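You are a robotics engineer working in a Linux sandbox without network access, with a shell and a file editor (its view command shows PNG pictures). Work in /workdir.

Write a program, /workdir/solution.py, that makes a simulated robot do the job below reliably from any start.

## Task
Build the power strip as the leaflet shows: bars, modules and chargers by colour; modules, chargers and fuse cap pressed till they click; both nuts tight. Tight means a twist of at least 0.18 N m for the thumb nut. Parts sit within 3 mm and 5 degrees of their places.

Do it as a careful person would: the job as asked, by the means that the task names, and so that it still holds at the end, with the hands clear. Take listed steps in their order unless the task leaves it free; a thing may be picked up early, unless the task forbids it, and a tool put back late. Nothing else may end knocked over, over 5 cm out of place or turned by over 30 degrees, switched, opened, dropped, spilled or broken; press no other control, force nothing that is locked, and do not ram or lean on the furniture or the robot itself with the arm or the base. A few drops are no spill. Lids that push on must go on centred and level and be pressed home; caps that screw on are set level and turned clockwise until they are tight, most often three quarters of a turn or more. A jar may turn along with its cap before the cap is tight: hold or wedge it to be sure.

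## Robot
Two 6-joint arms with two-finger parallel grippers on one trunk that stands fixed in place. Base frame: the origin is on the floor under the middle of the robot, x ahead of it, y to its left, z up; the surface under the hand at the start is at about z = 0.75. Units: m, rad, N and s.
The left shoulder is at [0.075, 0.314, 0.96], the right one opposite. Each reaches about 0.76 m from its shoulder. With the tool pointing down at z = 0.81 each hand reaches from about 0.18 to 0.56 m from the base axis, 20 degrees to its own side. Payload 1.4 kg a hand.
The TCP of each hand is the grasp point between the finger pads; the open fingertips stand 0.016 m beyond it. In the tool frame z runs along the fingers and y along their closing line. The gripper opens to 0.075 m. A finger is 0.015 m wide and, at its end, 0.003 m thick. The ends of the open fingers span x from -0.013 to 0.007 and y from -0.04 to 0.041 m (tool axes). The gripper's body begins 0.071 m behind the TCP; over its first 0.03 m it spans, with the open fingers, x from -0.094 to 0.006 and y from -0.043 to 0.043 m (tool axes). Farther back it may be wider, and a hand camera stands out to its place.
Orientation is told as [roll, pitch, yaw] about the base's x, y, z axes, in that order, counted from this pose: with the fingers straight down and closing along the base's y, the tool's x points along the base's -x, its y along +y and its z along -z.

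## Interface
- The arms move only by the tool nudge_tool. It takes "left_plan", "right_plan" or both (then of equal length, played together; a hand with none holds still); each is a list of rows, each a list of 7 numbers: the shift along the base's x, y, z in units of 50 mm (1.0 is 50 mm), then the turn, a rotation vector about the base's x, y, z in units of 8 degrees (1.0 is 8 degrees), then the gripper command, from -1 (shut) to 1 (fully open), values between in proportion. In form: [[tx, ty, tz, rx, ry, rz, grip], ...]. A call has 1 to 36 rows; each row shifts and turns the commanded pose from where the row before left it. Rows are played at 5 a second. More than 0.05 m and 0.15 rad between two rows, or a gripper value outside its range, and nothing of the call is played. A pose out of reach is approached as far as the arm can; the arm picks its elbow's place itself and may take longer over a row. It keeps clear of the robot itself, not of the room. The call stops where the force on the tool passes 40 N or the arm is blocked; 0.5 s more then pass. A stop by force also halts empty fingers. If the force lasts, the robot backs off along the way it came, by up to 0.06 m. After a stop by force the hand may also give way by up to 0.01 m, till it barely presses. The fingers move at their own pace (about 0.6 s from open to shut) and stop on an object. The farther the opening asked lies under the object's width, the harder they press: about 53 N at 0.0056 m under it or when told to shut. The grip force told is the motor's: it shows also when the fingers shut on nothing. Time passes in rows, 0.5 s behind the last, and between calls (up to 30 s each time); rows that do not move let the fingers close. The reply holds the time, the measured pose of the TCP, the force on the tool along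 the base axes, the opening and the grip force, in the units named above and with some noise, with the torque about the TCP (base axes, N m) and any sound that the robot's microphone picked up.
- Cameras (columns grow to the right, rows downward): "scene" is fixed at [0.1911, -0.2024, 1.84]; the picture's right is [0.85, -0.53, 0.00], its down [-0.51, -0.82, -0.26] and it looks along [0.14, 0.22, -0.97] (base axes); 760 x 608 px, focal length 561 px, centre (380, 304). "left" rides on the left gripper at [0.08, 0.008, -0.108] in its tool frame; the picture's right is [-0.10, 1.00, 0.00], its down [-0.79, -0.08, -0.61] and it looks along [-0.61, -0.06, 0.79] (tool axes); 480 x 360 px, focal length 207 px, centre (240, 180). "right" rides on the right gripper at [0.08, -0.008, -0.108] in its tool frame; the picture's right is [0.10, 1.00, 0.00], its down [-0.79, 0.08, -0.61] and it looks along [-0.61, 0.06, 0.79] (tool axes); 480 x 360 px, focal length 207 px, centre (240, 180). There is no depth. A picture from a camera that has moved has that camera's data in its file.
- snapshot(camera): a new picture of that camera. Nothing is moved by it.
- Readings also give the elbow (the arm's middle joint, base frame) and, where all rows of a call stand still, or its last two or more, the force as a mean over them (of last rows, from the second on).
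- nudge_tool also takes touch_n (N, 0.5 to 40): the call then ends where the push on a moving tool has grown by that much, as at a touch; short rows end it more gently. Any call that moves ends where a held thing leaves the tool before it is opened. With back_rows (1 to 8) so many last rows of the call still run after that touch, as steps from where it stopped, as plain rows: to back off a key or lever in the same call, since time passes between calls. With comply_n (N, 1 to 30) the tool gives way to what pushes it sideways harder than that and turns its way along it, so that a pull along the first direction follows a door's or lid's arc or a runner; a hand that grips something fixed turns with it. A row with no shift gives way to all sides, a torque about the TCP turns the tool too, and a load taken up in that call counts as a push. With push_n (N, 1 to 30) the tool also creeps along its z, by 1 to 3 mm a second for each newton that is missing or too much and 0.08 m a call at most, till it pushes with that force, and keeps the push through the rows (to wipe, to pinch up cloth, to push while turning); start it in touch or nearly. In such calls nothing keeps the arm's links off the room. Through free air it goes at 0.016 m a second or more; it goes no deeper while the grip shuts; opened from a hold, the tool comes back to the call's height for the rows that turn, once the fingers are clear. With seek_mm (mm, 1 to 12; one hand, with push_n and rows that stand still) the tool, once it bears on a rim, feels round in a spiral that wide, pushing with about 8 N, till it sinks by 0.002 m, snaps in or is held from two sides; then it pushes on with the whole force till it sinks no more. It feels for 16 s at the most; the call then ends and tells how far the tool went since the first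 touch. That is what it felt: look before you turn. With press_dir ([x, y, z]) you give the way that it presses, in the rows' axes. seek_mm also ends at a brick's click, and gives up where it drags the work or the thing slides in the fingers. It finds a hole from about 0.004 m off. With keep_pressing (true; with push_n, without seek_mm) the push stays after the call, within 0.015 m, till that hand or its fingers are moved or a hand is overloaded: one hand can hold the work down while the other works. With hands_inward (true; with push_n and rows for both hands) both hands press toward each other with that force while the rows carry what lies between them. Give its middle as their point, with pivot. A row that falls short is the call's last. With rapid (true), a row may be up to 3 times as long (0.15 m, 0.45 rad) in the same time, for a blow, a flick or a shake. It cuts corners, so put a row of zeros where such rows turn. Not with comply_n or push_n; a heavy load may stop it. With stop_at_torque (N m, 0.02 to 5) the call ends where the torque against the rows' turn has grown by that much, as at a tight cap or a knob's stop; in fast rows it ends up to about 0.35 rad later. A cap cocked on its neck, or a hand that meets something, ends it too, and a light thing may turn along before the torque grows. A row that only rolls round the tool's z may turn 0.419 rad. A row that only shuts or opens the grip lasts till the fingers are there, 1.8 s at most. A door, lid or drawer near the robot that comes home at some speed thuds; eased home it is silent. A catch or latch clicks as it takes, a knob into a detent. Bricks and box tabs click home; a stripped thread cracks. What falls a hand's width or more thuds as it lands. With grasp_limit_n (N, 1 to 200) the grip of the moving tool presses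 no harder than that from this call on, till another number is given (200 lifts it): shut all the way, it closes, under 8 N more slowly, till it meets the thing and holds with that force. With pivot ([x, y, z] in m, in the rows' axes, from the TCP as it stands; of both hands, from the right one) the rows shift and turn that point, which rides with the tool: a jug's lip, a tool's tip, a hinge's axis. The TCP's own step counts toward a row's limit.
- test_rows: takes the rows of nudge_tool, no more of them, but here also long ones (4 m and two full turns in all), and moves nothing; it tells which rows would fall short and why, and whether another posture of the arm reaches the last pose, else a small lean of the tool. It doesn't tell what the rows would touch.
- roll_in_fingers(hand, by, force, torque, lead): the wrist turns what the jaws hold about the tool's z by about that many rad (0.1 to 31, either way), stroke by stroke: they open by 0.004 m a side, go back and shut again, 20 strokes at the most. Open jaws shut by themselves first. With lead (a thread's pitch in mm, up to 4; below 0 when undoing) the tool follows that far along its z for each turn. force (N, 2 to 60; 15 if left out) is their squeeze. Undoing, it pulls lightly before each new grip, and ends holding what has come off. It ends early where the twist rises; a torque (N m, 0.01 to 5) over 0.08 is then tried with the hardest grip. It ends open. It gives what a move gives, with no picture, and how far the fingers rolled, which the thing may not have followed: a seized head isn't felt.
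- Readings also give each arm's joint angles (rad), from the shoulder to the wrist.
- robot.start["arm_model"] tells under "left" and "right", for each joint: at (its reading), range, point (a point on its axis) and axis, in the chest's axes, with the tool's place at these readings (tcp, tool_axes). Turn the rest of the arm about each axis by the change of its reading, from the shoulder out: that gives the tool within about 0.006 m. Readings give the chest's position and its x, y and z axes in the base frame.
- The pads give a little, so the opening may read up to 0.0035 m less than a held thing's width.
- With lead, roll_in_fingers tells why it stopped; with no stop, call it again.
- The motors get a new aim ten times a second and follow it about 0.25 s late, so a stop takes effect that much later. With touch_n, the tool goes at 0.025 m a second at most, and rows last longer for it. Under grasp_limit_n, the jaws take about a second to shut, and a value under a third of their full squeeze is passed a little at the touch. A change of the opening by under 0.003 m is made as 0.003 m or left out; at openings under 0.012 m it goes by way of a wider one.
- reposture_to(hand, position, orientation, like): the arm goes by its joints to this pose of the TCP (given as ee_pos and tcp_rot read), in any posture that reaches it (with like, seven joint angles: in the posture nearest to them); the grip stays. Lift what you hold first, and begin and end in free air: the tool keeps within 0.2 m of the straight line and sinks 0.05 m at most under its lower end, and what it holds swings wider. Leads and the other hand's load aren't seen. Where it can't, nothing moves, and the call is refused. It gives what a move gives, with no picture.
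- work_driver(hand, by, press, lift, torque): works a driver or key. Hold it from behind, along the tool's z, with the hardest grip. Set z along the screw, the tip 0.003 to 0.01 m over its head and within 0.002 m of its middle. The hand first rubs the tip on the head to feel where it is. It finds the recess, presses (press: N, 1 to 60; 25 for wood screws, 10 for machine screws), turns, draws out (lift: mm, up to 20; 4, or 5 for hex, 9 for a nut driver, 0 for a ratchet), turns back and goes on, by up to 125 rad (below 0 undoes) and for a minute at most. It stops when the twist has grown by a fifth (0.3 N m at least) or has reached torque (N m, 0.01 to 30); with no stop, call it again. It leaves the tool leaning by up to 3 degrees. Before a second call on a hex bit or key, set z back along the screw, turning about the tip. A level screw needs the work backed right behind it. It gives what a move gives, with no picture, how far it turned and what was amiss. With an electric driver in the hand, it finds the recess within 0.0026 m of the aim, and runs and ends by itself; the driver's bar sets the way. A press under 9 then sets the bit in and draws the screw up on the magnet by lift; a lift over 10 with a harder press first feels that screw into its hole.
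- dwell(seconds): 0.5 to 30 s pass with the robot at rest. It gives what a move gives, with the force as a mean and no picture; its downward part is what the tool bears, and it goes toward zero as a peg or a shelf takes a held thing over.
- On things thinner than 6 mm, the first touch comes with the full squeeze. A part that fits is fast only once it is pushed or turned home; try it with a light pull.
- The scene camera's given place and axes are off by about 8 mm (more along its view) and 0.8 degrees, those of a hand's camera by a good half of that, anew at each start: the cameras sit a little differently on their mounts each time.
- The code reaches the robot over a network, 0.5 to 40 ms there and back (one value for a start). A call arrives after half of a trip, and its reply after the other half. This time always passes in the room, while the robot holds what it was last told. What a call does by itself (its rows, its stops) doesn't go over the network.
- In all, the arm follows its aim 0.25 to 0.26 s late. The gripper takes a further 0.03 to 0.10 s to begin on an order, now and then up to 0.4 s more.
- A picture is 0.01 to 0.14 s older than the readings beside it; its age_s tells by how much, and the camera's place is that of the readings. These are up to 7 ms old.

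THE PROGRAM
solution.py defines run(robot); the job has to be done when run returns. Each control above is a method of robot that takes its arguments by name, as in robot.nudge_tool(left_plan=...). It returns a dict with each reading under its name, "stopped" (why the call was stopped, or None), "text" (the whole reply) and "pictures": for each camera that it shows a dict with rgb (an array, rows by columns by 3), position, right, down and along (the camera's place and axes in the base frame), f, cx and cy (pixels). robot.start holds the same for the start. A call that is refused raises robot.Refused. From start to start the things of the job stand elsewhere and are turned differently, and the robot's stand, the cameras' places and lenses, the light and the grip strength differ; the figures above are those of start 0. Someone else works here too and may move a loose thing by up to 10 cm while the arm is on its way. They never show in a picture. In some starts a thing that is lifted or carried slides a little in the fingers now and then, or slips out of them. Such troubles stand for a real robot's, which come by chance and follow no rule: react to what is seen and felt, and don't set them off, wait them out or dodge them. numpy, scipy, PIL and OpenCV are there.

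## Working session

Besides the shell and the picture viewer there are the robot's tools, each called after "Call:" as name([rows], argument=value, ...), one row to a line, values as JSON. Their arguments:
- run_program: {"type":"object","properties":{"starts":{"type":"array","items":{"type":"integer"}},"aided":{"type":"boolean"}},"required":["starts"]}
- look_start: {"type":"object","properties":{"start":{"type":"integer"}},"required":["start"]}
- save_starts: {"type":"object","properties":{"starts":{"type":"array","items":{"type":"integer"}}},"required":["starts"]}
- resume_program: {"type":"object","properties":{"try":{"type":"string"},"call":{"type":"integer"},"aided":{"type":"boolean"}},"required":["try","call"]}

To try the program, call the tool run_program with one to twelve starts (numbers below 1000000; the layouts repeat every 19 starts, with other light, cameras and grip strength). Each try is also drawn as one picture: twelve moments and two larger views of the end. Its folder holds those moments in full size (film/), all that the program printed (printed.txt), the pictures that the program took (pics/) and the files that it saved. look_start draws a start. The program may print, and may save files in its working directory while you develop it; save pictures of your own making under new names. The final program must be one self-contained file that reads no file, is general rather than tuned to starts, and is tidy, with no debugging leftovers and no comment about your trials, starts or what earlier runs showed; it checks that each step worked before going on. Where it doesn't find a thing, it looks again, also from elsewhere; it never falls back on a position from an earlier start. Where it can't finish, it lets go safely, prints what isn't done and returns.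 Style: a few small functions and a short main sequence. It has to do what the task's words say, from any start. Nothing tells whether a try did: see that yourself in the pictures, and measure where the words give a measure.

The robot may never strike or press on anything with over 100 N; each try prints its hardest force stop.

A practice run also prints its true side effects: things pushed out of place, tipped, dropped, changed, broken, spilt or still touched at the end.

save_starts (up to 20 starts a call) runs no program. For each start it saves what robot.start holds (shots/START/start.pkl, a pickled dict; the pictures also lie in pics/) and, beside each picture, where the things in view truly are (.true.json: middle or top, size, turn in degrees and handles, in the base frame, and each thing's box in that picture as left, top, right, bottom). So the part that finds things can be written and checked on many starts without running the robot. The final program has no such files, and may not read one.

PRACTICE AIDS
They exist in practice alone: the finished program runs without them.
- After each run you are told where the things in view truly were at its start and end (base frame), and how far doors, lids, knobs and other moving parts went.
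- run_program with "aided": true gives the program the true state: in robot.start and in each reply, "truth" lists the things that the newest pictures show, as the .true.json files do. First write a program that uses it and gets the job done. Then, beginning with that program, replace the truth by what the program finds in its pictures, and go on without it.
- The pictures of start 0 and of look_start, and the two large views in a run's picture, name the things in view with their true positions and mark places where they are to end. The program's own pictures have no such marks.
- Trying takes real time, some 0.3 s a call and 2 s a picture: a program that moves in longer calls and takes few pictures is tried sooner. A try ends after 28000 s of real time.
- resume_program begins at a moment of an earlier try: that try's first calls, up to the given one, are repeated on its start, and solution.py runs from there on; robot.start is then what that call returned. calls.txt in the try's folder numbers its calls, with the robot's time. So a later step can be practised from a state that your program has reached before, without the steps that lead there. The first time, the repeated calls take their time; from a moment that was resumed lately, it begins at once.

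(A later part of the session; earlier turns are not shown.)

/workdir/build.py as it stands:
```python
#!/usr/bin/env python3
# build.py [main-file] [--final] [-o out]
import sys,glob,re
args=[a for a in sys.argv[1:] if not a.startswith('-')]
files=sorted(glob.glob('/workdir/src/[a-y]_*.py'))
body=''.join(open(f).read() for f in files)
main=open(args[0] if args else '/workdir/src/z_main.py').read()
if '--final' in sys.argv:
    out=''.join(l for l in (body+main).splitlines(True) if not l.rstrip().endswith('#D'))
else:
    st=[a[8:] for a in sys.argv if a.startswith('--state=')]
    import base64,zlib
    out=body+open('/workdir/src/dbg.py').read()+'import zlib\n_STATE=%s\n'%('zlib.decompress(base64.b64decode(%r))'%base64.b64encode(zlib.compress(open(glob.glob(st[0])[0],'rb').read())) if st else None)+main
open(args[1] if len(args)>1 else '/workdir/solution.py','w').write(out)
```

```bash
cd /workdir && sed -n 231,450p src/k_skills.py; cat src/y_job.py src/z_final.py src/z_main.py src/dbg.py
```

```text
    for arm in rig.arms:
        part = arm.held
        if holds(arm):
            part.shape = SHAPES[part.name]
            rig.world.attach(part, arm, slips(part)[0])
            look(rig, arm, part)
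            if for_good or part.seat is None or free_stops(rig, part):
                put_away(rig, arm)
        elif part or arm.opening == 0:
            if part:
                lose(rig, part)
            let_go(rig, arm, part)


# ---------------------------------------------------------------- putting in place

# For each kind: its height in place, how far above that it meets a rim, and is past it (mm), and the pushes that seat it (N).
CLICK = [14, 22, 29, 34, 34]
TIGHT = 0.36
FITS = {"bar": (17, 20, 4, [5]), "deck": (28, 41, 31, [4]), "module": (33.1, 4, 3, CLICK), "block": (33, 36, 28, [4]),
        "plate": (53, 16, 3, [6]), "nut": (63, 6, 3, [2]), "fuse": (49, 16, 14.5, [14, 22, 30, 30]), "cap": (61, 12, 2.8, CLICK),
        "charger": (61.4, 16, 13, CLICK)}


def seats(part, end=0):
    """The poses on the chassis at which a part is in its place."""
    colour = "black" if part.kind in ("fuse", "cap") else part.name.split()[0]
    x, y = (0, BARS[colour]) if part.kind == "bar" else (BAYS.get(colour, end * STUD), 0)
    yaws = range(0, 360, {"deck": 360, "nut": 15, "fuse": 15, "cap": 15}.get(part.kind, 180))
    rolls = (0, 180) if part.kind == "bar" else (0,)
    return [shifted(x, y, FITS[part.kind][0]) @ turned(Z, yaw) @ turned(X, roll) for yaw in yaws for roll in rolls]


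def offset(rig, part, seat):
    return gap(inv(rig.chassis.where()) @ part.where(), seat)


def holding_at(rig, part, seat, step):
    """The tool pose that holds a part this step away from its seat."""
    return rig.chassis.where() @ moved(seat, np.array(step)) @ inv(part.local)


def post_watcher(rig, arm, part, seat):
    """Brings the free hand's camera to where it sees a part go into its seat from the side."""
    place, worker = (rig.chassis.where() @ seat)[:3, 3], apply(holding_at(rig, part, seat, Z * 0), BULK_POINTS)
    y = arm.side * max(place[1] * arm.side + (0.22 if part.long else 0.17), (worker[:, 1] * arm.side).max() + 0.125, -0.02)
    arm.opening = 0.02
    posts = np.array([hand_pose([place[0] + 0.03 - pitch * 2 * MM, y, 0.89], -10 * arm.side, pitch) for pitch in (5, 15, 25, 35)])
    travel(rig, arm, posts[reach_costs(arm, posts).argmin()])
    return arm


def watch_strip(rig, eyes, part):
    """Measures a part over the strip, and makes sure that the strip is where it was, or finds where it has been moved."""
    before = rig.world.saved()
    for spread in (0, 10, 30, 60):
        rig.world.loosen(rig.chassis, doubt((spread, spread, 0), (0, 0, spread / 10)))
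        if all(rig.chassis in look(rig, eye, part, rig.chassis) for eye in eyes[::-1]):
            return
        rig.world.restore(before)
    if not any(rig.chassis in look(rig, eye, rig.chassis) for eye in eyes):
        raise Trouble("the chassis is not where it was")


def height_over(rig, part, seat):
    """How far a part's higher end is over its seat."""
    step = offset(rig, part, seat)
    return step[2] + abs(step[4]) * 0.135 * part.long


def astray(rig, part, seat):
    """How far a part's farther end is beside its seat."""
    step = np.abs(offset(rig, part, seat))
    return step[1] + step[5] * 0.135 * part.long


def press_home(rig, arm, eyes, seat, pushes):
    """Pushes the held part down ever harder. Tells whether it snapped in or, if it is not meant to, got all the way down."""
    rig.line(arm, holding_at(rig, arm.held, seat, Z * 0), 0.005, press=1, learn=0)
    note("  off", offset(rig, arm.held, seat))  #D
    for push in pushes:
        if rig.follow(arm, [arm.q], rest=3, press=push, learn=0) or "snap" in rig.heard:
            break
    for ease in (3, 0.5)[push < 10:]:
        rig.follow(arm, [arm.q], press=ease, learn=0)
    rig.world.loosen(rig.chassis, doubt((1, 1, 0), (0, 0, 0.3)))
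    for eye in eyes * (pushes is not CLICK):
        look(rig, eye, arm.held, rig.chassis)
    note("PRESSED", "snap" in rig.heard, push, offset(rig, arm.held, seat))  #D
    return "snap" in rig.heard if pushes is CLICK else height_over(rig, arm.held, seat) < 4 * MM


def shake(rig, arm, start):
    """Rubs a part that is caught on the studs to and fro, in ever new directions, while it presses lightly."""
    angles = start + np.arange(7) * 154 * DEG
    rig.follow(arm, [arm.q + arm.strain(4 * np.r_[np.cos(a), np.sin(a), 0, 0, 0, 0]) for a in angles] + [arm.q], press=2, learn=0)
    rig.world.loosen(rig.chassis, doubt((1, 1, 0), (0, 0, 0.3)))


def search_step(rig, part, misses):
    """Where to try after so many misses: along a spiral that is as wide as the part's place is uncertain."""
    slopes = rig.world.relative(part, rig.chassis)[1][:2]
    stride = np.linalg.cholesky(slopes @ rig.world.cov @ slopes.T / 6 + np.eye(2) * (0.35 * MM) ** 2)
    return stride @ [np.cos(2.4 * misses), np.sin(2.4 * misses)] * np.sqrt(max(misses - 1, 0))


def work_in(rig, arm, eyes, seat):
    """Lowers the held part into its seat; where it lands on a rim, it is lifted and tried at a new spot."""
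    part, misses, stalls, last = arm.held, 0, 0, np.inf
    _, rim, depth, pushes = FITS[part.kind]
    hosts = [p for p in rig.kit if p.kind == "module" and p.fitted and abs(p.seat[0, 3] - seat[0, 3]) < part.shape.high[0]]
    seat = moved(seat, sum([offset(rig, host, host.seat)[:3] / len(hosts) for host in hosts], Z * 0) * [1, 1, 0])
    while misses < 14:
        felt = height_over(rig, part, seat)
        for eye in eyes:
            look(rig, eye, part, rig.chassis, *hosts)
        height = height_over(rig, part, seat)
        stalls = 0 if max(felt, height) < last - MM else stalls + 1
        inside = height < depth * MM or "snap" in rig.heard
        if inside and press_home(rig, arm, eyes, seat, pushes):
            return
        blocked = bool(inside or stalls > 1 or stalls and arm.force[2] > 1.8)
        misses, depth = misses + blocked, height / MM - 1 if inside else depth + 0.3 * blocked
        if blocked and part.kind == "bar" and height > 15 * MM:
            seat = moved(seat, X * 2.5 * MM * np.sign(offset(rig, part, seat)[4]))
        rise = 5 * MM if blocked else -max((4 + 3 * stalls) * MM, 0.6 * (height - rim * MM))
        aside = search_step(rig, part, misses)
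        if blocked and part.kind == "plate" and height < 13 * MM and misses % 4:
            shake(rig, arm, misses)
        else:
            rig.follow(arm, arm.joints_for([holding_at(rig, part, seat, [*aside, height + rise * share]) for share in (0.5, 1)]),
                       learn=0.5 if height + rise > (rim + 2) * MM else np.array([0.4, 0.4, 0, 0, 0, 0.4]) * (not stalls))
        last = np.inf if blocked else height
        note("  off", round(height * 1e3, 1), offset(rig, part, seat), aside * 1e3, blocked, arm.force)  #D
    raise Trouble("it does not go in")


def sits(rig, eyes, part, seat):
    """Tells whether a part that has been let go shows in its seat."""
    if part.kind == "fuse":
        rig.world.put(part, rig.chassis, seat, doubt(1, 2))
    seen = any([part in look(rig, eye, part) for eye in eyes])
    note("PLACED", part.name, seen, offset(rig, part, seat)); told(part); told(rig.chassis)  #D
    return seen and np.hypot(astray(rig, part, seat), 0.75 * offset(rig, part, seat)[2]) < (2.4 if part.kind == "bar" else 3.3) * MM


def fit(rig, arm, part, seat):
    """Puts the held part into its seat, lets go, and checks that it has stayed there."""
    inject(rig, arm, part, holding_at(rig, part, seat, Z * (FITS[part.kind][1] + 25) * MM))  #D
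    travel(rig, arm, holding_at(rig, part, seat, Z * (FITS[part.kind][1] + 25) * MM))
    eyes, rig.heard = [arm, post_watcher(rig, rig.other(arm), part, seat)], ""
    keep("over " + part.name, rig)  #D
    watch_strip(rig, eyes, part)
    if part.kind == "bar":
        part.shape, part.measured_in = SHADED_BAR, None
    work_in(rig, arm, eyes, seat)
    if part.kind == "bar" and astray(rig, part, seat) > 2 * MM:
        raise Trouble("it has missed its clips")
    part.fitted = FITS[part.kind][3] is CLICK
    rig.world.attach(part, rig.chassis, doubt(1.5, 2))
    let_go(rig, arm, part)
    if not (sits(rig, eyes, part, seat) or part.fitted):
        raise Trouble("it does not sit in its place")
    rig.world.expect(part, seat, doubt((1, 1, 1), (0.3, 0.3, 30)) if part.kind in ("nut", "fuse", "cap") else doubt((1, 0.8, 0.3), (0.3, 0.3, 1)))
    part.fitted = True


def twist_home(rig, arm):
    """Twists ever harder; tells whether what is held withstands the twist of a tight nut."""
    for twist in np.arange(0.5, 1.5, 0.1):
        rig.follow(arm, [arm.q], rest=2, press=2, twist=twist, learn=0)
        if arm.torque[2] > TIGHT:
            return True
    return False


def tighten(rig, nut):
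    """Screws a nut down by quarter turns till it is tight."""
    stroke = np.array([turned(Z, -angle) for angle in np.arange(0, 106, 7.5)])
    grasps = np.array([shifted(z=8) @ turned(Z, yaw) @ turned(Y, -pitch) @ DOWN @ inv(PAD)
                       for yaw in np.arange(22.5, 360, 45) for pitch in range(-10, 41, 5)])
    costs = np.array([reach_costs(arm, nut.where() @ stroke[:, None] @ grasps, 0.01).clip(0, 99).mean(0) for arm in rig.arms])
    arm, grasp = rig.arms[costs.min(1).argmin()], grasps[costs.min(0).argmin()]
    approach(rig, arm, nut, grasp, 26.4 * MM)
    joints, opening = arm.joints_for(nut.where() @ stroke[:13] @ grasp), arm.opening
    rig.world.put(nut, rig.chassis, raised(nut.seat, -5.5 * MM), doubt((0.5, 0.5, 2), (0.3, 0.3, 15)))
    for _ in range(50):
        rig.grip(arm, 0)
        nut.strokes += 1
        if rig.follow(arm, joints[1:], press=2, learn=0, stop_at_torque=0.15) and twist_home(rig, arm):
            rig.follow(arm, [arm.q], learn=0)
            note("TIGHT", _, arm.torque[2])  #D
            if nut.strokes < 12:
                raise Trouble("it jams on its thread")
            return let_go(rig, arm, nut)
        rig.grip(arm, opening)
        rig.follow(arm, joints[size(joints - arm.q).argmin()::-1], learn=0.3)
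    nut.fitted = False
    raise Trouble("it does not get tight")


def fetch(rig, part, places):
    """Takes a part up so that it can be brought to one of its places, if need be by way of spots from where it can be taken better."""
    part.seat, part.fitted = None, False
    for _ in range(4):
        grasps = offer(rig, part) if part.kind == "bar" and part.tipped() else Grasps(part)
        stops = free_stops(rig, part)
        arm, grasp, index = cheapest_way(rig.world, part, grasps, [rig.chassis.where() @ seat for seat in places], stops)
        pick(rig, arm, part, *grasp)
        if index < len(places):
            return places[index]
        set_down(rig, arm, stops[index - len(places)])
    raise Trouble("it cannot be taken the right way round")


# ---------------------------------------------------------------- the job

ATTEMPTS = 6


def leaflet_steps(rig):
    """Each part with its places, in the leaflet's order; parts of one kind go from left to right."""
    leftward, steps = np.sign(rig.chassis.where()[1, 0]), []
    for kind in FITS:
        parts = sorted([part for part in rig.kit if part.kind == kind], key=lambda part: -part.where()[1, 3] * (kind != "bar"))
        ends = (leftward, -leftward) if kind in ("block", "nut") else repeat(0)
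        steps += sorted(zip(parts, map(seats, parts, ends)), key=lambda step: -leftward * step[1][0][0, 3])
    return steps


def install(rig, part, places):
    """Does what is still to be done for one part: find it, fetch it, fit it and, if it is a nut, tighten it."""
    try:
        if part not in rig.world.parts:
            find_again(rig, part)
        if not (part.fitted and size(offset(rig, part, part.seat)[:2]) < 5 * MM):
            if part.parent not in rig.arms:
                part.seat = fetch(rig, part, places)
            fit(rig, part.parent, part, part.seat)
        if part.kind == "nut":
            tighten(rig, part)
    except Trouble:
        part.failed.append(part.taken)
        raise


def attempt(rig, name, step, *details):
    """Tries a step till it has worked, and tells whether it did."""
    for _ in range(ATTEMPTS):
        try:
            free_hands(rig)
            step(rig, *details)
            return True
        except Trouble as trouble:
            print(f"{name}: {trouble}")
            note("TROUBLE", name, trouble); keep("trouble", rig)  #D
    return False


def withdraw(rig):
    free_hands(rig, for_good=True)
    for arm in sorted(rig.arms, key=lambda arm: -arm.where()[2, 3]):
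        park(rig, arm)


def run(robot):
    rig = Rig(robot)
    if attempt(rig, "survey", take_stock):
        steps = leaflet_steps(rig)
        while steps and attempt(rig, steps[0][0].name, install, *steps[0]):
            steps.pop(0)
        print("Not done: " + ", ".join(part.name for part, _ in steps) if steps else "The power strip is built.")
    else:
        print("Not done: the whole power strip.")
    if not attempt(rig, "hands", withdraw):
        print("Not done: the hands are not clear.")
def run(robot):
    robot = Spy(robot)
    try:
        if _STATE: rig, = revive(robot, _STATE)
        else:
            rig = Rig(robot); assert attempt(rig, 'survey', take_stock); rig.steps = leaflet_steps(rig); keep('stock', rig); note('MISSING', [p.name for p in rig.kit if p not in rig.world.parts])
        while rig.steps:
            part, places = rig.steps[0]
            note('===== install', part.name)
            if not attempt(rig, part.name, install, part, places): break
            rig.steps.pop(0); keep(part.name, rig)
        attempt(rig, 'hands', withdraw)
        print('left', len(rig.steps), rig.steps[:1] and rig.steps[0][0].name)
    except Exception as e:
        import traceback; note(traceback.format_exc()); print('EXC', repr(e)[:200])
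import pickle, copy
_LOG = []
_TW = []
_SHOTS = []
np.set_printoptions(precision=1, suppress=True, linewidth=200)
def note(*a):
    if not _LOG: _LOG.append(open('log.txt', 'w'))
    a = [(x / doubt(1, 1)) if isinstance(x, np.ndarray) and x.shape == (6,) else round(float(x), 4) if isinstance(x, (float, np.floating)) else x for x in a]
    print(*a, file=_LOG[0], flush=True)
_CALLS = [0]
_TRUTH = {}
class Spy:
    def __init__(s, r): s.r = r; s.start = r.start; s.Refused = r.Refused
    def __getattr__(s, n):
        def f(**k):
            _CALLS[0] += 1
            r = getattr(s.r, n)(**k)
            if 'truth' in r: _TRUTH['t'] = r['truth']
            return r
        return f
def played(arm, rows, options, reply):
    extra = [l for l in reply['text'].split('\n') if not l.startswith(('left_', 'right_', 'chest', 'clock', 'left joints', 'right joints'))]
    note('#%d' % _CALLS[0], reply['clock'], arm.name[0], len(rows), options or '', 'at', arm.where()[:3, 3] * 1e3, 'lag', gap(arm.aim, arm.reading)[:3] * 1e3, 'F', arm.force, 'w', arm.width * 1e3, *(['felt', gap(arm.felt_aim(), arm.aim)] if size(gap(arm.felt_aim(), arm.aim)[:3]) > 0.009 else []), *extra)
def shot(rig, arm, picture):
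    w = rig.world
    _SHOTS.append(dict(call=_CALLS[0], arm=arm.name, pic={**picture, 'rgb': cv2.imencode('.png', picture['rgb'])[1]}, truth=_TRUTH.get('t'), cov=w.cov.astype(np.float64),
        arms=[{k: copy.copy(v) if k != 'held' else (w.parts.index(v) if v else None) for k, v in a.__dict__.items()} for a in w.arms],
        parts=[dict(name=p.name, local=p.local.copy(), slot=p.slot, parent=None if p.parent is None else (w.arms + w.parts).index(p.parent)) for p in w.parts]))
    note('#%d' % _CALLS[0], 'shot', len(_SHOTS) - 1, arm.name)
    with open('shots.pkl', 'ab') as f: pickle.dump(_SHOTS[-1], f)
    _SHOTS[-1] = None


import io, base64
class _P(pickle.Pickler):
    def persistent_id(s, o):
        if isinstance(o, type) and globals().get(o.__name__) is o and o.__module__ == World.__module__: return ('g', o.__name__)
        if o is SHADED_BAR: return ('g', 'SHADED_BAR')
        if isinstance(o, Shape): return ('s', [k for k, v in SHAPES.items() if v is o][0])
        if isinstance(o, Spy): return ('r', 0)
def keep(name, *state):
    with open('state_%d_%s.pkl' % (_CALLS[0], name.replace(' ', '_')), 'wb') as f: _P(f).dump((_CALLS[0], state))
    import resource; note('KEEP', _CALLS[0], name, 'RSS', resource.getrusage(resource.RUSAGE_SELF).ru_maxrss // 1024, 'cpu', round(time.process_time()))
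def revive(robot, data):
    class U(pickle.Unpickler):
        def persistent_load(s, p): return globals()[p[1]] if p[0] == 'g' else SHAPES[p[1]] if p[0] == 's' else robot
    _CALLS[0], state = U(io.BytesIO(data)).load()
    return state
_NM = {'strip chassis': 'chassis', 'module deck': 'deck', 'fuse module': 'black module', 'lamp module': 'grey module', 'usb module': 'green module', 'cartridge fuse': 'fuse'}
def _nm(n): return _NM.get(n, n.replace(' bus', '').replace(' socket', '').replace(' test', ''))
def told(part):
    c = apply(part.where(), (part.shape.low + part.shape.high) / 2)
    m = sorted([t for t in _TRUTH.get('t') or [] if _nm(t['name']) == part.name], key=lambda t: size(c - t['centre']))
    note('  TRUE', part.name, 'est', c * 1e3, round(heading(part.where()[:3, 0]), 1), 'true', {k: v for k, v in m[0].items() if k not in ('name', 'box')} if m else None)

_DROP = {}
def inject(rig, arm, part, T):
    rng = _DROP.get('rng')
    if not rng or part.kind not in _DROP['kinds'] or part.failed or rng.random() > _DROP['p']: return
    park(rig, rig.other(arm)); joints = route(rig.world, arm, T)
    k = max(2, int(len(joints) * rng.uniform(0.15, 1.05)))
    aims = [arm.aim]
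    for q in joints[:k + 2]: aims += lerp(aims[-1], moved(forward(arm.side, q), arm.trim), 0.049, 0.149)
    steps = [gap(b, a) for a, b in zip(aims, aims[1:])]
    if len(steps) > 30: rig.send(arm, steps[:-30][:36]); steps = steps[-30:]
    rows = [[*map(float, s / doubt(50, 8)), -1.0 if i < len(steps) - 3 else float(min(2 * (arm.held_width + 0.006) / OPEN - 1, 1))] for i, s in enumerate(steps)]
    rig.world.read(rig.robot.nudge_tool(**{arm.name + '_plan': rows})); arm.aim = aims[-1]
    rig.grip(arm, 0)
    note('DROP', part.name, k, len(joints), part.where()[:3, 3] * 1e3, 'on chassis', (inv(rig.chassis.where()) @ part.where())[:3, 3] * 1e3, arm.width)
    rig.robot.snapshot(camera='scene'); told(part); rig.view(arm); told(part)
    raise Trouble('dropped')
```

```bash
cd /workdir && python3 build.py && rm -rf /tmp/src_042 && cp -r src /tmp/src_042 && df -h /workdir | tail -1 && du -sh runs
```

```text
/dev/vda        252G   15G   68G  18% /
13G	runs
```

Call:
run_program(starts=[190,191,192,193,194,195,196,197,198,199])

```text
start 190: the program ran to its end; ended at 1774 s after 1248 calls; force stops 0; side effects: none; picture: runs/042_start190/film.png
truly, at the start (base frame, m): strip chassis middle [0.388, 0.122, 0.784], turned -87.0 degrees; brown bus bar middle [0.576, 0.296, 0.759], turned -89.0 degrees; green bus bar middle [0.529, 0.314, 0.761], turned -87.0 degrees; blue bus bar middle [0.463, 0.31, 0.761], turned -87.0 degrees; module deck middle [0.517, -0.082, 0.766], turned -87.0 degrees; face plate middle [0.284, 0.111, 0.764], turned -86.0 degrees; end block middle [0.284, -0.13, 0.76], turned -94.0 degrees; end block middle [0.309, -0.353, 0.76], turned -137.0 degrees; cartridge fuse middle [0.398, 0.457, 0.769], turned -87.0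 degrees; fuse module middle [0.312, 0.491, 0.766], turned -101.0 degrees; lamp module middle [0.322, 0.386, 0.765], turned -96.0 degrees; white socket module middle [0.217, 0.502, 0.764], turned 0.0 degrees; red socket module middle [0.403, 0.379, 0.764], turned -71.0 degrees; blue socket module middle [0.247, 0.415, 0.764], turned 38.0 degrees; usb module middle [0.317, 0.575, 0.764], turned 4.0 degrees; thumb nut middle [0.26, -0.281, 0.758], turned 48.0 degrees
truly, at the end (base frame, m): strip chassis middle [0.388, 0.122, 0.784], turned -87.0 degrees; module deck middle [0.389, 0.121, 0.782], turned -87.0 degrees; face plate middle [0.389, 0.121, 0.805], turned -87.0 degrees; end block middle [0.379, 0.293, 0.793], turned -87.0 degrees; end block middle [0.397, -0.051, 0.793], turned -87.0 degrees; fuse module middle [0.382, 0.246, 0.799], turned -87.0 degrees; lamp module middle [0.385, 0.196, 0.799], turned 93.0 degrees; white socket module middle [0.387, 0.146, 0.797], turned -87.0 degrees; red socket module middle [0.39, 0.096, 0.797], turned -87.0 degrees; blue socket module middle [0.393, 0.046, 0.797], turned -87.0 degrees; usb module middle [0.395, -0.004, 0.797], turned -87.0 degrees; thumb nut middle [0.397, -0.05, 0.815], turned 12.0 degrees; thumb nut middle [0.379, 0.294, 0.815], turned 4.0 degrees; fuse cap middle [0.382, 0.246, 0.823], turned -166.0 degrees; white test charger middle [0.387, 0.146, 0.826], turned -86.0 degrees; red test charger middle [0.39, 0.096, 0.825], turned -86.0 degrees
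left 0 []

start 191: the program ran to its end; ended at 2197 s after 1891 calls; force stops 0; side effects: none; picture: runs/042_start191/film.png
truly, at the start (base frame, m): strip chassis middle [0.538, -0.029, 0.784], turned -87.0 degrees; brown bus bar middle [0.646, 0.162, 0.761], turned -87.0 degrees; green bus bar middle [0.679, 0.164, 0.761], turned -87.0 degrees; blue bus bar middle [0.613, 0.16, 0.761], turned -87.0 degrees; module deck middle [0.669, -0.192, 0.766], turned -91.0 degrees; face plate middle [0.398, -0.034, 0.764], turned -84.0 degrees; end block middle [0.415, -0.278, 0.76], turned 153.0 degrees; end block middle [0.659, -0.435, 0.76], turned -161.0 degrees; fuse module middle [0.436, 0.306, 0.766], turned -79.0 degrees; lamp module middle [0.477, 0.236, 0.765], turned -167.0 degrees; white socket module middle [0.453, 0.374, 0.764], turned -83.0 degrees; red socket module middle [0.546, 0.254, 0.764], turned -78.0 degrees; blue socket module middle [0.385, 0.213, 0.764], turned -64.0 degrees; usb module middle [0.531, 0.388, 0.764], turned -131.0 degrees; thumb nut middle [0.573, -0.317, 0.758], turned -107.0 degrees; thumb nut middle [0.462, -0.516, 0.758], turned -116.0 degrees
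truly, at the end (base frame, m): strip chassis middle [0.537, -0.029, 0.784], turned -87.0 degrees; brown bus bar middle [0.518, -0.029, 0.767], turned -87.0 degrees; module deck middle [0.537, -0.029, 0.782], turned -87.0 degrees; face plate middle [0.538, -0.029, 0.805], turned -87.0 degrees; end block middle [0.529, 0.143, 0.793], turned 93.0 degrees; end block middle [0.545, -0.201, 0.793], turned -87.0 degrees; fuse module middle [0.531, 0.096, 0.799], turned -87.0 degrees; lamp module middle [0.534, 0.046, 0.799], turned 93.0 degrees; white socket module middle [0.536, -0.004, 0.797], turned 92.0 degrees; red socket module middle [0.539, -0.054, 0.797], turned -87.0 degrees; blue socket module middle [0.541, -0.104, 0.797], turned -87.0 degrees; usb module middle [0.544, -0.154, 0.797], turned -87.0 degrees; thumb nut middle [0.529, 0.143, 0.815], turned -62.0 degrees; thumb nut middle [0.545, -0.201, 0.815], turned -83.0 degrees; fuse cap middle [0.531, 0.096, 0.823], turned 176.0 degrees; white test charger middle [0.536, -0.005, 0.825], turned -86.0 degrees
green bar: it does not go in
green bar: it does not go in
thumb nut: it is not where it was
left 0 []

start 192: the program ran to its end; ended at 1716 s after 1191 calls; force stops 0; side effects: none; picture: runs/042_start192/film.png
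truly, at the start (base frame, m): strip chassis middle [0.388, -0.029, 0.784], turned -87.0 degrees; brown bus bar middle [0.496, 0.162, 0.761], turned -87.0 degrees; green bus bar middle [0.529, 0.164, 0.761], turned -87.0 degrees; blue bus bar middle [0.463, 0.16, 0.761], turned -87.0 degrees; module deck middle [0.541, -0.195, 0.766], turned -94.0 degrees; face plate middle [0.253, -0.08, 0.764], turned -82.0 degrees; end block middle [0.358, -0.256, 0.761], turned -93.0 degrees; end block middle [0.331, -0.453, 0.76], turned 4.0 degrees; cartridge fuse middle [0.398, 0.307, 0.769], turned -87.0 degrees; fuse module middle [0.246, 0.267, 0.766], turned -74.0 degrees; lamp module middle [0.314, 0.272, 0.765], turned -81.0 degrees; white socket module middle [0.227, 0.366, 0.764], turned 22.0 degrees; red socket module middle [0.399, 0.227, 0.764], turned -87.0 degrees; blue socket module middle [0.248, 0.178, 0.764], turned 59.0 degrees; usb module middle [0.414, 0.467, 0.764], turned 73.0 degrees; thumb nut middle [0.296, -0.369, 0.758], turned -33.0 degrees
truly, at the end (base frame, m): strip chassis middle [0.388, -0.028, 0.784], turned -87.0 degrees; module deck middle [0.388, -0.029, 0.782], turned -87.0 degrees; face plate middle [0.389, -0.029, 0.805], turned -87.0 degrees; end block middle [0.379, 0.143, 0.793], turned -87.0 degrees; end block middle [0.397, -0.2, 0.793], turned 93.0 degrees; fuse module middle [0.382, 0.096, 0.799], turned -87.0 degrees; lamp module middle [0.384, 0.046, 0.799], turned -87.0 degrees; white socket module middle [0.387, -0.004, 0.797], turned -87.0 degrees; red socket module middle [0.39, -0.054, 0.797], turned -87.0 degrees; blue socket module middle [0.392, -0.104, 0.797], turned -87.0 degrees; usb module middle [0.395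, -0.154, 0.797], turned -87.0 degrees; thumb nut middle [0.397, -0.2, 0.815], turned 9.0 degrees; thumb nut middle [0.379, 0.143, 0.815], turned -124.0 degrees; fuse cap middle [0.382, 0.096, 0.823], turned 172.0 degrees; white test charger middle [0.387, -0.005, 0.825], turned -87.0 degrees; red test charger middle [0.389, -0.054, 0.825], turned -87.0 degrees
blue charger: it is not where it was
left 0 []

start 193: the program ran to its end; ended at 1800 s after 1276 calls; force stops 0; side effects: none; picture: runs/042_start193/film.png
truly, at the start (base frame, m): strip chassis middle [0.438, 0.021, 0.784], turned -87.0 degrees; brown bus bar middle [0.546, 0.212, 0.761], turned -87.0 degrees; green bus bar middle [0.61, 0.211, 0.751], turned -87.0 degrees; blue bus bar middle [0.513, 0.21, 0.761], turned -87.0 degrees; module deck middle [0.567, -0.182, 0.766], turned -87.0 degrees; face plate middle [0.303, 0.011, 0.764], turned -85.0 degrees; end block middle [0.323, -0.413, 0.76], turned -152.0 degrees; end block middle [0.485, -0.289, 0.76], turned -168.0 degrees; cartridge fuse middle [0.448, 0.357, 0.769], turned -87.0 degrees; fuse module middle [0.372, 0.393, 0.766], turned -97.0 degrees; lamp module middle [0.371, 0.267, 0.765], turned -87.0 degrees; white socket module middle [0.275, 0.397, 0.764], turned 56.0 degrees; red socket module middle [0.443, 0.289, 0.764], turned -91.0 degrees; blue socket module middle [0.3, 0.26, 0.764], turned -51.0 degrees; usb module middle [0.449, 0.505, 0.764], turned 151.0 degrees; thumb nut middle [0.349, -0.251, 0.758], turned 94.0 degrees
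truly, at the end (base frame, m): strip chassis middle [0.438, 0.021, 0.784], turned -87.0 degrees; module deck middle [0.437, 0.022, 0.782], turned -87.0 degrees; face plate middle [0.438, 0.022, 0.805], turned -87.0 degrees; end block middle [0.446, -0.15, 0.793], turned -86.0 degrees; end block middle [0.428, 0.193, 0.793], turned 93.0 degrees; fuse module middle [0.431, 0.147, 0.799], turned -87.0 degrees; lamp module middle [0.433, 0.097, 0.799], turned -87.0 degrees; white socket module middle [0.436, 0.047, 0.797], turned -87.0 degrees; red socket module middle [0.439, -0.003, 0.797], turned -87.0 degrees; blue socket module middle [0.441, -0.053, 0.797], turned -87.0 degrees; usb module middle [0.444, -0.103, 0.797], turned 93.0 degrees; thumb nut middle [0.429, 0.193, 0.815], turned 115.0 degrees; thumb nut middle [0.447, -0.15, 0.815], turned 163.0 degrees; fuse cap middle [0.431, 0.147, 0.823], turned 62.0 degrees; white test charger middle [0.436, 0.047, 0.825], turned -86.0 degrees; red test charger middle [0.439, -0.003, 0.825], turned -86.0 degrees
left 0 []

start 194: the program ran to its end; ended at 2106 s after 1587 calls; force stops 0; side effects: none; picture: runs/042_start194/film.png
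truly, at the start (base frame, m): strip chassis middle [0.384, 0.123, 0.784], turned -88.0 degrees; brown bus bar middle [0.496, 0.312, 0.761], turned -87.0 degrees; green bus bar middle [0.529, 0.314, 0.761], turned -87.0 degrees; blue bus bar middle [0.463, 0.31, 0.761], turned -87.0 degrees; module deck middle [0.56, -0.044, 0.766], turned -86.0 degrees; face plate middle [0.276, 0.113, 0.764], turned -84.0 degrees; end block middle [0.258, -0.125, 0.76], turned 9.0 degrees; end block middle [0.323, -0.195, 0.76], turned -4.0 degrees; cartridge fuse middle [0.398, 0.457, 0.769], turned -87.0 degrees; fuse module middle [0.318, 0.441, 0.766], turned -169.0 degrees; lamp module middle [0.325, 0.373, 0.765], turned -92.0 degrees; white socket module middle [0.219, 0.55, 0.764], turned 151.0 degrees; red socket module middle [0.399, 0.367, 0.764], turned -81.0 degrees; blue socket module middle [0.246, 0.394, 0.764], turned -170.0 degrees; usb module middle [0.471, 0.631, 0.764], turned -97.0 degrees; thumb nut middle [0.436, -0.174, 0.758], turned -150.0 degrees
truly, at the end (base frame, m): strip chassis middle [0.384, 0.123, 0.784], turned -88.0 degrees; module deck middle [0.384, 0.123, 0.782], turned -88.0 degrees; face plate middle [0.384, 0.122, 0.805], turned -88.0 degrees; end block middle [0.377, 0.294, 0.793], turned -88.0 degrees; fuse module middle [0.379, 0.248, 0.799], turned 92.0 degrees; lamp module middle [0.381, 0.198, 0.799], turned 92.0 degrees; white socket module middle [0.383, 0.148, 0.797], turned 92.0 degrees; red socket module middle [0.385, 0.098, 0.797], turned 92.0 degrees; blue socket module middle [0.387, 0.048, 0.797], turned -88.0 degrees; usb module middle [0.389, -0.002, 0.797], turned 92.0 degrees; thumb nut middle [0.377, 0.295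, 0.815], turned -2.0 degrees; thumb nut middle [0.39, -0.049, 0.815], turned -38.0 degrees; fuse cap middle [0.379, 0.248, 0.823], turned 14.0 degrees; white test charger middle [0.383, 0.147, 0.826], turned -87.0 degrees; red test charger middle [0.385, 0.098, 0.826], turned 92.0 degrees; blue test charger middle [0.387, 0.048, 0.825], turned -88.0 degrees
white module: it is not where it was
red charger: it does not go in
left 0 []

start 195: the program ran to its end; ended at 1847 s after 1303 calls; force stops 0; side effects: none; picture: runs/042_start195/film.png
truly, at the start (base frame, m): strip chassis middle [0.538, -0.079, 0.784], turned -87.0 degrees; brown bus bar middle [0.646, 0.112, 0.761], turned -87.0 degrees; green bus bar middle [0.679, 0.114, 0.761], turned -87.0 degrees; blue bus bar middle [0.613, 0.11, 0.761], turned -87.0 degrees; module deck middle [0.673, -0.248, 0.766], turned -88.0 degrees; face plate middle [0.423, -0.085, 0.764], turned -87.0 degrees; end block middle [0.402, -0.357, 0.76], turned -92.0 degrees; end block middle [0.398, -0.433, 0.76], turned 42.0 degrees; cartridge fuse middle [0.548, 0.257, 0.769], turned -87.0 degrees; fuse module middle [0.496, 0.29, 0.766], turned -111.0 degrees; lamp module middle [0.473, 0.183, 0.765], turned -71.0 degrees; white socket module middle [0.397, 0.284, 0.764], turned 43.0 degrees; red socket module middle [0.547, 0.161, 0.764], turned 5.0 degrees; blue socket module middle [0.397, 0.194, 0.764], turned -111.0 degrees; usb module middle [0.4, 0.362, 0.764], turned -99.0 degrees; thumb nut middle [0.663, -0.521, 0.758], turned 106.0 degrees
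truly, at the end (base frame, m): strip chassis middle [0.529, -0.079, 0.784], turned -84.0 degrees; brown bus bar middle [0.51, -0.08, 0.767], turned -84.0 degrees; module deck middle [0.529, -0.079, 0.782], turned -84.0 degrees; face plate middle [0.529, -0.078, 0.805], turned 96.0 degrees; end block middle [0.511, 0.093, 0.793], turned -84.0 degrees; end block middle [0.546, -0.249, 0.793], turned -84.0 degrees; fuse module middle [0.516, 0.045, 0.799], turned -84.0 degrees; lamp module middle [0.522, -0.004, 0.799], turned -84.0 degrees; white socket module middle [0.527, -0.054, 0.797], turned -84.0 degrees; red socket module middle [0.532, -0.104, 0.797], turned 96.0 degrees; blue socket module middle [0.537, -0.153, 0.797], turned -84.0 degrees; usb module middle [0.542, -0.203, 0.797], turned -85.0 degrees; thumb nut middle [0.512, 0.093, 0.815], turned 177.0 degrees; thumb nut middle [0.547, -0.25, 0.815], turned 89.0 degrees; fuse cap middle [0.516, 0.045, 0.823], turned 145.0 degrees; white test charger middle [0.527, -0.054, 0.825], turned -83.0 degrees
green bar: it has missed its clips
deck: it is not where it was
thumb nut: it is not where it was
left 0 []

start 196: the program ran to its end; ended at 1694 s after 1154 calls; force stops 0; side effects: none; picture: runs/042_start196/film.png
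truly, at the start (base frame, m): strip chassis middle [0.438, 0.021, 0.784], turned -87.0 degrees; brown bus bar middle [0.546, 0.212, 0.761], turned -87.0 degrees; green bus bar middle [0.606, 0.211, 0.759], turned -89.0 degrees; blue bus bar middle [0.513, 0.21, 0.761], turned -87.0 degrees; module deck middle [0.557, -0.144, 0.766], turned -83.0 degrees; face plate middle [0.323, 0.015, 0.764], turned -87.0 degrees; end block middle [0.451, -0.485, 0.76], turned -149.0 degrees; end block middle [0.305, -0.223, 0.76], turned -1.0 degrees; cartridge fuse middle [0.448, 0.357, 0.769], turned -87.0 degrees; fuse module middle [0.356, 0.341, 0.766], turned -71.0 degrees; lamp module middle [0.388, 0.265, 0.765], turned -84.0 degrees; white socket module middle [0.336, 0.429, 0.764], turned -20.0 degrees; red socket module middle [0.452, 0.285, 0.764], turned -81.0 degrees; blue socket module middle [0.289, 0.273, 0.764], turned -93.0 degrees; usb module middle [0.308, 0.506, 0.764], turned 92.0 degrees; thumb nut middle [0.529, -0.38, 0.758], turned 32.0 degrees
truly, at the end (base frame, m): strip chassis middle [0.439, 0.021, 0.784], turned -87.0 degrees; module deck middle [0.438, 0.022, 0.782], turned -87.0 degrees; face plate middle [0.439, 0.022, 0.805], turned -87.0 degrees; end block middle [0.447, -0.15, 0.793], turned -87.0 degrees; end block middle [0.429, 0.192, 0.793], turned 93.0 degrees; fuse module middle [0.431, 0.147, 0.799], turned -87.0 degrees; lamp module middle [0.434, 0.097, 0.799], turned -87.0 degrees; white socket module middle [0.437, 0.047, 0.797], turned -87.0 degrees; red socket module middle [0.44, -0.003, 0.797], turned -87.0 degrees; blue socket module middle [0.442, -0.053, 0.797], turned -87.0 degrees; usb module middle [0.445, -0.103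, 0.797], turned -87.0 degrees; thumb nut middle [0.448, -0.151, 0.815], turned 22.0 degrees; thumb nut middle [0.429, 0.193, 0.815], turned 27.0 degrees; fuse cap middle [0.431, 0.147, 0.823], turned -8.0 degrees; white test charger middle [0.437, 0.047, 0.825], turned -87.0 degrees; red test charger middle [0.44, -0.003, 0.825], turned -86.0 degrees
left 0 []

start 197: the program ran to its end; ended at 1916 s after 1360 calls; force stops 0; side effects: none; picture: runs/042_start197/film.png
truly, at the start (base frame, m): strip chassis middle [0.329, 0.059, 0.784], turned 95.0 degrees; brown bus bar middle [0.446, 0.262, 0.761], turned -87.0 degrees; green bus bar middle [0.508, 0.271, 0.751], turned -84.0 degrees; blue bus bar middle [0.413, 0.26, 0.761], turned -87.0 degrees; module deck middle [0.468, -0.128, 0.766], turned -90.0 degrees; face plate middle [0.205, 0.063, 0.764], turned -84.0 degrees; end block middle [0.411, -0.397, 0.76], turned 22.0 degrees; end block middle [0.33, -0.439, 0.76], turned -177.0 degrees; cartridge fuse middle [0.348, 0.407, 0.769], turned -87.0 degrees; fuse module middle [0.279, 0.428, 0.766], turned -88.0 degrees; lamp module middle [0.287, 0.339, 0.765], turned -89.0 degrees; white socket module middle [0.184, 0.451, 0.764], turned -32.0 degrees; red socket module middle [0.35, 0.302, 0.764], turned 4.0 degrees; blue socket module middle [0.189, 0.339, 0.764], turned -72.0 degrees; usb module middle [0.416, 0.461, 0.764], turned -100.0 degrees; thumb nut middle [0.381, -0.219, 0.758], turned -110.0 degrees
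truly, at the end (base frame, m): strip chassis middle [0.329, 0.059, 0.784], turned 95.0 degrees; module deck middle [0.329, 0.06, 0.782], turned 95.0 degrees; face plate middle [0.329, 0.059, 0.805], turned -85.0 degrees; end block middle [0.314, 0.23, 0.793], turned 95.0 degrees; end block middle [0.343, -0.112, 0.793], turned -85.0 degrees; fuse module middle [0.34, -0.065, 0.799], turned 95.0 degrees; lamp module middle [0.335, -0.015, 0.799], turned 95.0 degrees; white socket module middle [0.331, 0.035, 0.797], turned -86.0 degrees; red socket module middle [0.327, 0.085, 0.797], turned -85.0 degrees; blue socket module middle [0.322, 0.134, 0.797], turned 95.0 degrees; usb module middle [0.318, 0.184, 0.797], turned -85.0 degrees; thumb nut middle [0.314, 0.23, 0.815], turned -139.0 degrees; thumb nut middle [0.344, -0.112, 0.815], turned -144.0 degrees; fuse cap middle [0.34, -0.065, 0.823], turned -105.0 degrees; white test charger middle [0.331, 0.034, 0.825], turned -85.0 degrees; red test charger middle [0.327, 0.085, 0.825], turned 93.0 degrees
blue module: it lies another way round
red module: it is not where it was
left 0 []

start 198: the program ran to its end; ended at 1746 s after 1196 calls; force stops 1, the hardest at 40 N; side effects: none; picture: runs/042_start198/film.png
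truly, at the start (base frame, m): strip chassis middle [0.427, -0.088, 0.784], turned -88.0 degrees; brown bus bar middle [0.546, 0.112, 0.761], turned -87.0 degrees; green bus bar middle [0.579, 0.114, 0.761], turned -87.0 degrees; blue bus bar middle [0.513, 0.11, 0.761], turned -87.0 degrees; module deck middle [0.567, -0.282, 0.766], turned -87.0 degrees; face plate middle [0.33, -0.116, 0.764], turned -87.0 degrees; end block middle [0.341, -0.373, 0.76], turned -89.0 degrees; end block middle [0.342, -0.489, 0.76], turned 102.0 degrees; cartridge fuse middle [0.448, 0.257, 0.769], turned -87.0 degrees; fuse module middle [0.464, 0.335, 0.766], turned -10.0 degrees; lamp module middle [0.371, 0.169, 0.765], turned -89.0 degrees; white socket module middle [0.312, 0.247, 0.764], turned -11.0 degrees; red socket module middle [0.436, 0.19, 0.764], turned -90.0 degrees; blue socket module middle [0.308, 0.12, 0.764], turned -93.0 degrees; usb module middle [0.263, 0.359, 0.764], turned -96.0 degrees; thumb nut middle [0.659, -0.349, 0.758], turned -83.0 degrees
truly, at the end (base frame, m): strip chassis middle [0.427, -0.088, 0.784], turned -88.0 degrees; brown bus bar middle [0.409, -0.09, 0.767], turned -88.0 degrees; module deck middle [0.428, -0.088, 0.782], turned -88.0 degrees; face plate middle [0.428, -0.088, 0.805], turned -88.0 degrees; end block middle [0.423, 0.084, 0.793], turned 92.0 degrees; end block middle [0.432, -0.26, 0.793], turned -88.0 degrees; fuse module middle [0.425, 0.037, 0.799], turned -88.0 degrees; lamp module middle [0.426, -0.013, 0.799], turned -88.0 degrees; white socket module middle [0.427, -0.063, 0.797], turned 91.0 degrees; red socket module middle [0.429, -0.113, 0.797], turned -88.0 degrees; blue socket module middle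 [0.43, -0.163, 0.797], turned -88.0 degrees; usb module middle [0.431, -0.213, 0.797], turned 91.0 degrees; thumb nut middle [0.423, 0.084, 0.815], turned -34.0 degrees; thumb nut middle [0.432, -0.26, 0.815], turned -78.0 degrees; fuse cap middle [0.425, 0.037, 0.823], turned -3.0 degrees; white test charger middle [0.427, -0.064, 0.825], turned -88.0 degrees
left 0 []

start 199: the program ran to its end; ended at 1850 s after 1263 calls; force stops 1, the hardest at 190 N; side effects: none; picture: runs/042_start199/film.png
truly, at the start (base frame, m): strip chassis middle [0.476, 0.035, 0.784], turned -87.0 degrees; brown bus bar middle [0.596, 0.212, 0.761], turned -87.0 degrees; green bus bar middle [0.636, 0.21, 0.761], turned -87.0 degrees; blue bus bar middle [0.563, 0.21, 0.761], turned -87.0 degrees; module deck middle [0.624, -0.187, 0.766], turned -91.0 degrees; face plate middle [0.373, 0.015, 0.764], turned -87.0 degrees; end block middle [0.377, -0.221, 0.76], turned -59.0 degrees; end block middle [0.372, -0.405, 0.76], turned -64.0 degrees; cartridge fuse middle [0.498, 0.357, 0.769], turned -87.0 degrees; fuse module middle [0.387, 0.356, 0.766], turned -93.0 degrees; lamp module middle [0.425, 0.292, 0.765], turned -88.0 degrees; white socket module middle [0.442, 0.433, 0.764], turned 121.0 degrees; red socket module middle [0.505, 0.311, 0.765], turned 74.0 degrees; blue socket module middle [0.355, 0.273, 0.764], turned -95.0 degrees; usb module middle [0.573, 0.496, 0.764], turned 81.0 degrees; thumb nut middle [0.542, -0.282, 0.758], turned 87.0 degrees
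truly, at the end (base frame, m): strip chassis middle [0.476, 0.035, 0.784], turned -87.0 degrees; module deck middle [0.476, 0.035, 0.782], turned -87.0 degrees; face plate middle [0.476, 0.036, 0.805], turned -87.0 degrees; end block middle [0.466, 0.208, 0.793], turned -87.0 degrees; end block middle [0.485, -0.136, 0.793], turned 93.0 degrees; fuse module middle [0.469, 0.16, 0.799], turned -87.0 degrees; lamp module middle [0.472, 0.11, 0.799], turned -87.0 degrees; white socket module middle [0.474, 0.06, 0.797], turned 93.0 degrees; red socket module middle [0.477, 0.01, 0.797], turned -87.0 degrees; blue socket module middle [0.48, -0.04, 0.797], turned 93.0 degrees; usb module middle [0.483, -0.09, 0.797], turned -87.0 degrees; thumb nut middle [0.466, 0.207, 0.815], turned 135.0 degrees; thumb nut middle [0.485, -0.136, 0.815], turned 144.0 degrees; fuse cap middle [0.469, 0.16, 0.823], turned 123.0 degrees; white test charger middle [0.474, 0.059, 0.826], turned 93.0 degrees; red test charger middle [0.477, 0.01, 0.825], turned -86.0 degrees
deck: the arm was stopped
white charger: it is not held as it should be
left 0 []
```

```bash
cd /workdir; grep -n "===== install deck" runs/042_start199/log.txt; grep -n "TROUBLE" runs/042_start199/log.txt; cat st; ./st 042_start199 '===== install deck' 70 'see ' 260
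```

```text
918:===== install deck
954:TROUBLE deck the arm was stopped
3500:TROUBLE white charger it is not held as it should be
#!/bin/bash
# st RUN 'start regex' nlines [exclude] [width]
sed -n "/$2/,\$p" /workdir/runs/$1*/log.txt | grep -v -E "${4:-^see|shot|miss|route|KEEP}" | head -${3:-40} | sed -E "s/'size': \[[^]]*\], //; s/, 'foot_top_z': \[[^]]*\]//; s/'centre': //; s/ +/ /g; s/\[ /[/g; s/'grasp_limit_n'/G/; s/; the commanded pose is now the measured one//" | cut -c1-${5:-200}
===== install deck
way deck 11.053 [(1, 896, 1)] 1 2
route left 20 0.0 0.0407
#202 266.0 l 21 at [261.3 478.5 952.7] lag [-3. 0.6 0.7] F [1.9 0.9 1.1] w 12.4
route right 11 0.0 0.034
#203 269.2 r 13 at [623. -190.8 815.4] lag [0.7 -2.1 -3.8] F [-3.9 -0.9 -0.3] w 30.0
#204 shot 104 right
#205 270.6 r 3 at [619.3 -192. 791.3] lag [0.4 -1.7 -2.6] F [4.3 0.7 -0.2] w 19.1
 miss [-2. -0.1 -3.7 -0.1 0.5 -0.1]
#206 271.5 r 2 at [619.9 -192.3 794.6] lag [5.1 -0.8 5.6] F [-3.6 -1.2 0.6] w 19.1 felt [-7.4 0.7 -8.8 -0.1 1.4 0.2]
 miss [-1.5 -0.4 -0.3 0. 0. 0.1]
#207 272.4 r 2 at [621.3 -191.8 795.3] lag [0.9 -1.2 -2.1] F [0.7 -0.2 -0.1] w 19.1
 miss [-0.1 0.1 0.3 0.1 -0.3 0.1]
#208 shot 105 right
#209 273.6 r 2 at [620.3 -193.4 785.5] lag [1.1 -0.5 -6.3] F [-1.3 -0.9 0.3] w 19.1
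 miss [-0.9 -1.6 1.7 -0.2 0.1 -0.2]
#210 274.6 r 2 at [622.9 -191.7 785.6] lag [1.4 0.6 -4.2] F [-1.5 -1.3 0.5] w 19.1
 miss [1.6 0.1 1.8 0.2 -0.3 0.1]
#211 275.5 r 2 at [623. -191.9 785.6] lag [-1.7 -0.8 -5.1] F [-1. -0.1 1.7] w 19.1
 miss [1.8 -0. 1.8 0.1 -0.3 0. ]
#212 276.5 r 2 at [623. -191.8 785.6] lag [-1.6 -0.8 -4.8] F [-0.7 -0.1 1.6] w 19.1
 miss [1.7 0.1 1.8 0. -0.4 -0. ]
#213 shot 106 right
 TRUE deck est [624.5 -191.9 767. ] -90.9 true None
#214 278.9 r 2 {G: 15} at [623.1 -191.7 785.7] lag [-1.6 -0.6 -4.8] F [-1.1 -0.5 0.1] w 4.3
#215 279.9 r 2 {G: 200} at [623.1 -191.7 785.7] lag [-1.6 -0.6 -4.8] F [-1.2 -0.3 -0.2] w 3.9
#216 281.8 r 7 at [618.2 -192.6 806.1] lag [5.3 0.5 11. ] F [0.2 -0.1 -1.2] w 3.9
#217 shot 107 right
 TRUE deck est [619. -192.7 787.4] -90.9 true None
in hand [2.6 0. 0.9 -0.2 0.2 -0. ] 0.0039
route right 13 0.0229 0.0301
#219 284.9 r 17 at [553.6 -68. 837.9] lag [0.2 0.1 0.4] F [0.1 0.2 -0.1] w 0.0 stopped in row 8 (right hand): the held thing left the tool
TROUBLE deck the arm was stopped
KEEP 219 trouble RSS 306 cpu 81
#220 287.0 r 2 {G: 200} at [553.5 -68.1 837.9] lag [0.2 0.4 0.4] F [-1. -0.3 -0.2] w 15.0
#221 288.6 r 5 at [554.7 -66.7 885.1] lag [-1.9 -0.1 -4.1] F [-2. -1.6 -0.9] w 15.0 felt [3.9 1. 8.5 0.7 -1.4 0.1]
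route right 6 0.0 0.1283
#222 290.8 r 8 at [455.1 -87.8 949. ] lag [-1.3 1. 1. ] F [2.6 1.3 0.7] w 15.0
#223 shot 108 right
route right 6 0.0 0.109
#224 293.1 r 8 at [514.9 -215. 930.5] lag [1.4 -0.7 2. ] F [2.1 0.4 0.7] w 15.0
#225 shot 109 right
route right 10 0.0 0.1373
#226 296.1 r 12 at [328.6 -107.5 927.3] lag [-4.5 0.9 1.3] F [1.8 0.6 0. ] w 15.0
#227 shot 110 right
route right 20 0.0 0.1473
#228 301.0 r 21 at [262. -478.4 949.3] lag [-2.9 -1.6 1.1] F [0.6 -0.7 0.5] w 15.0
route left 19 0.0 0.1218
#229 305.8 l 21 at [455.7 79.7 945.5] lag [-2.8 1. 0.2] F [-2.5 1.6 -0.9] w 12.4
#230 shot 111 left
discover deck [0.95, 0.45, 0.43, 0.39, 0.33]
discover deck [0.91, 0.41, 0.39, 0.31, 0.28]
guess deck [554. -68.4 753.9] [0. -0. 1.] 0.0749
guess deck [554. -68.4 753.9] [0. -0. 1.] 0.4146
guess deck [554. -68.4 753.9] [0. -0. 1.] 0.6589
guess deck [575. -105. 762.] [0. 0. 1.] 0.7505
guess deck [582.5 -102.5 750. ] [0. 0. 1.] 0.733
way deck 7.3301 [(1, 146, 1)] 1 2
route left 19 0.0 0.1213
#231 318.3 l 20 at [263.9 480.7 949.4] lag [-4.5 -0.7 2.3] F [0.9 1. 0.4] w 12.4
route right 20 0.0 0.0559
#232 323.3 r 22 at [569.7 -108.2 824.1] lag [1.7 1.6 -4.3] F [-0.2 0.2 -0.3] w 74.5
#233 shot 112 right
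#234 324.9 r 3 at [570.8 -108.2 797.7] lag [0.4 -1.8 -2.1] F [-5.1 -1.5 -0.4] w 69.6
 miss [-1. -1. -3.6 -0.5 0.3 -0.2]
#235 325.9 r 2 at [570.6 -107.1 801.7] lag [3. 0.1 4.9] F [2.9 1.3 -0.6] w 69.6
 miss [-1.1 0.1 0.5 -0. 0.1 0.1]
#236 shot 113 right
#237 327.8 r 4 at [571.3 -107.4 772.2] lag [1.5 -1.5 -3.6] F [3.4 0.7 0.2] w 69.6
 miss [-1.8 -0.1 -0.3 -0.1 0.2 0. ]
```

```bash
cd /workdir && grep -n "stopped" runs/042_start199/log.txt | grep -v "torque" | cut -c1-300; echo; grep -n "stopped" runs/042_start198/log.txt | grep -v "torque" | cut -c1-300
```

```text
953:#219 284.9 r 17  at [553.6 -68.  837.9] lag [0.2 0.1 0.4] F [ 0.1  0.2 -0.1] w 0.0 stopped in row 8 (right hand): the held thing left the tool; the commanded pose is now the measured one
954:TROUBLE deck the arm was stopped
3525:#1146 1688.7 r 2 {'grasp_limit_n': 200} at [ 465.8 -380.9  789.6] lag [-15.5   3.1 -13.4] F [-1.3  0.2  4.6] w 35.7 stops so far: 1, the hardest at 190 N stopped in row 1 (right hand): the force on the tool passed its limit at 190 N (the readings are from after the stop); the commanded pose is 

3772:#1188 1729.8 r 5  at [ 429.  -163.2  846.1] lag [-0.7 -0.5 -2.4] F [0.1 0.4 1. ] w 21.1 heard: snap stops so far: 1, the hardest at 40 N stopped in row 4 (right hand): the force on the tool passed its limit at 40 N (the readings are from after the stop); the commanded pose is now the measured o
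```

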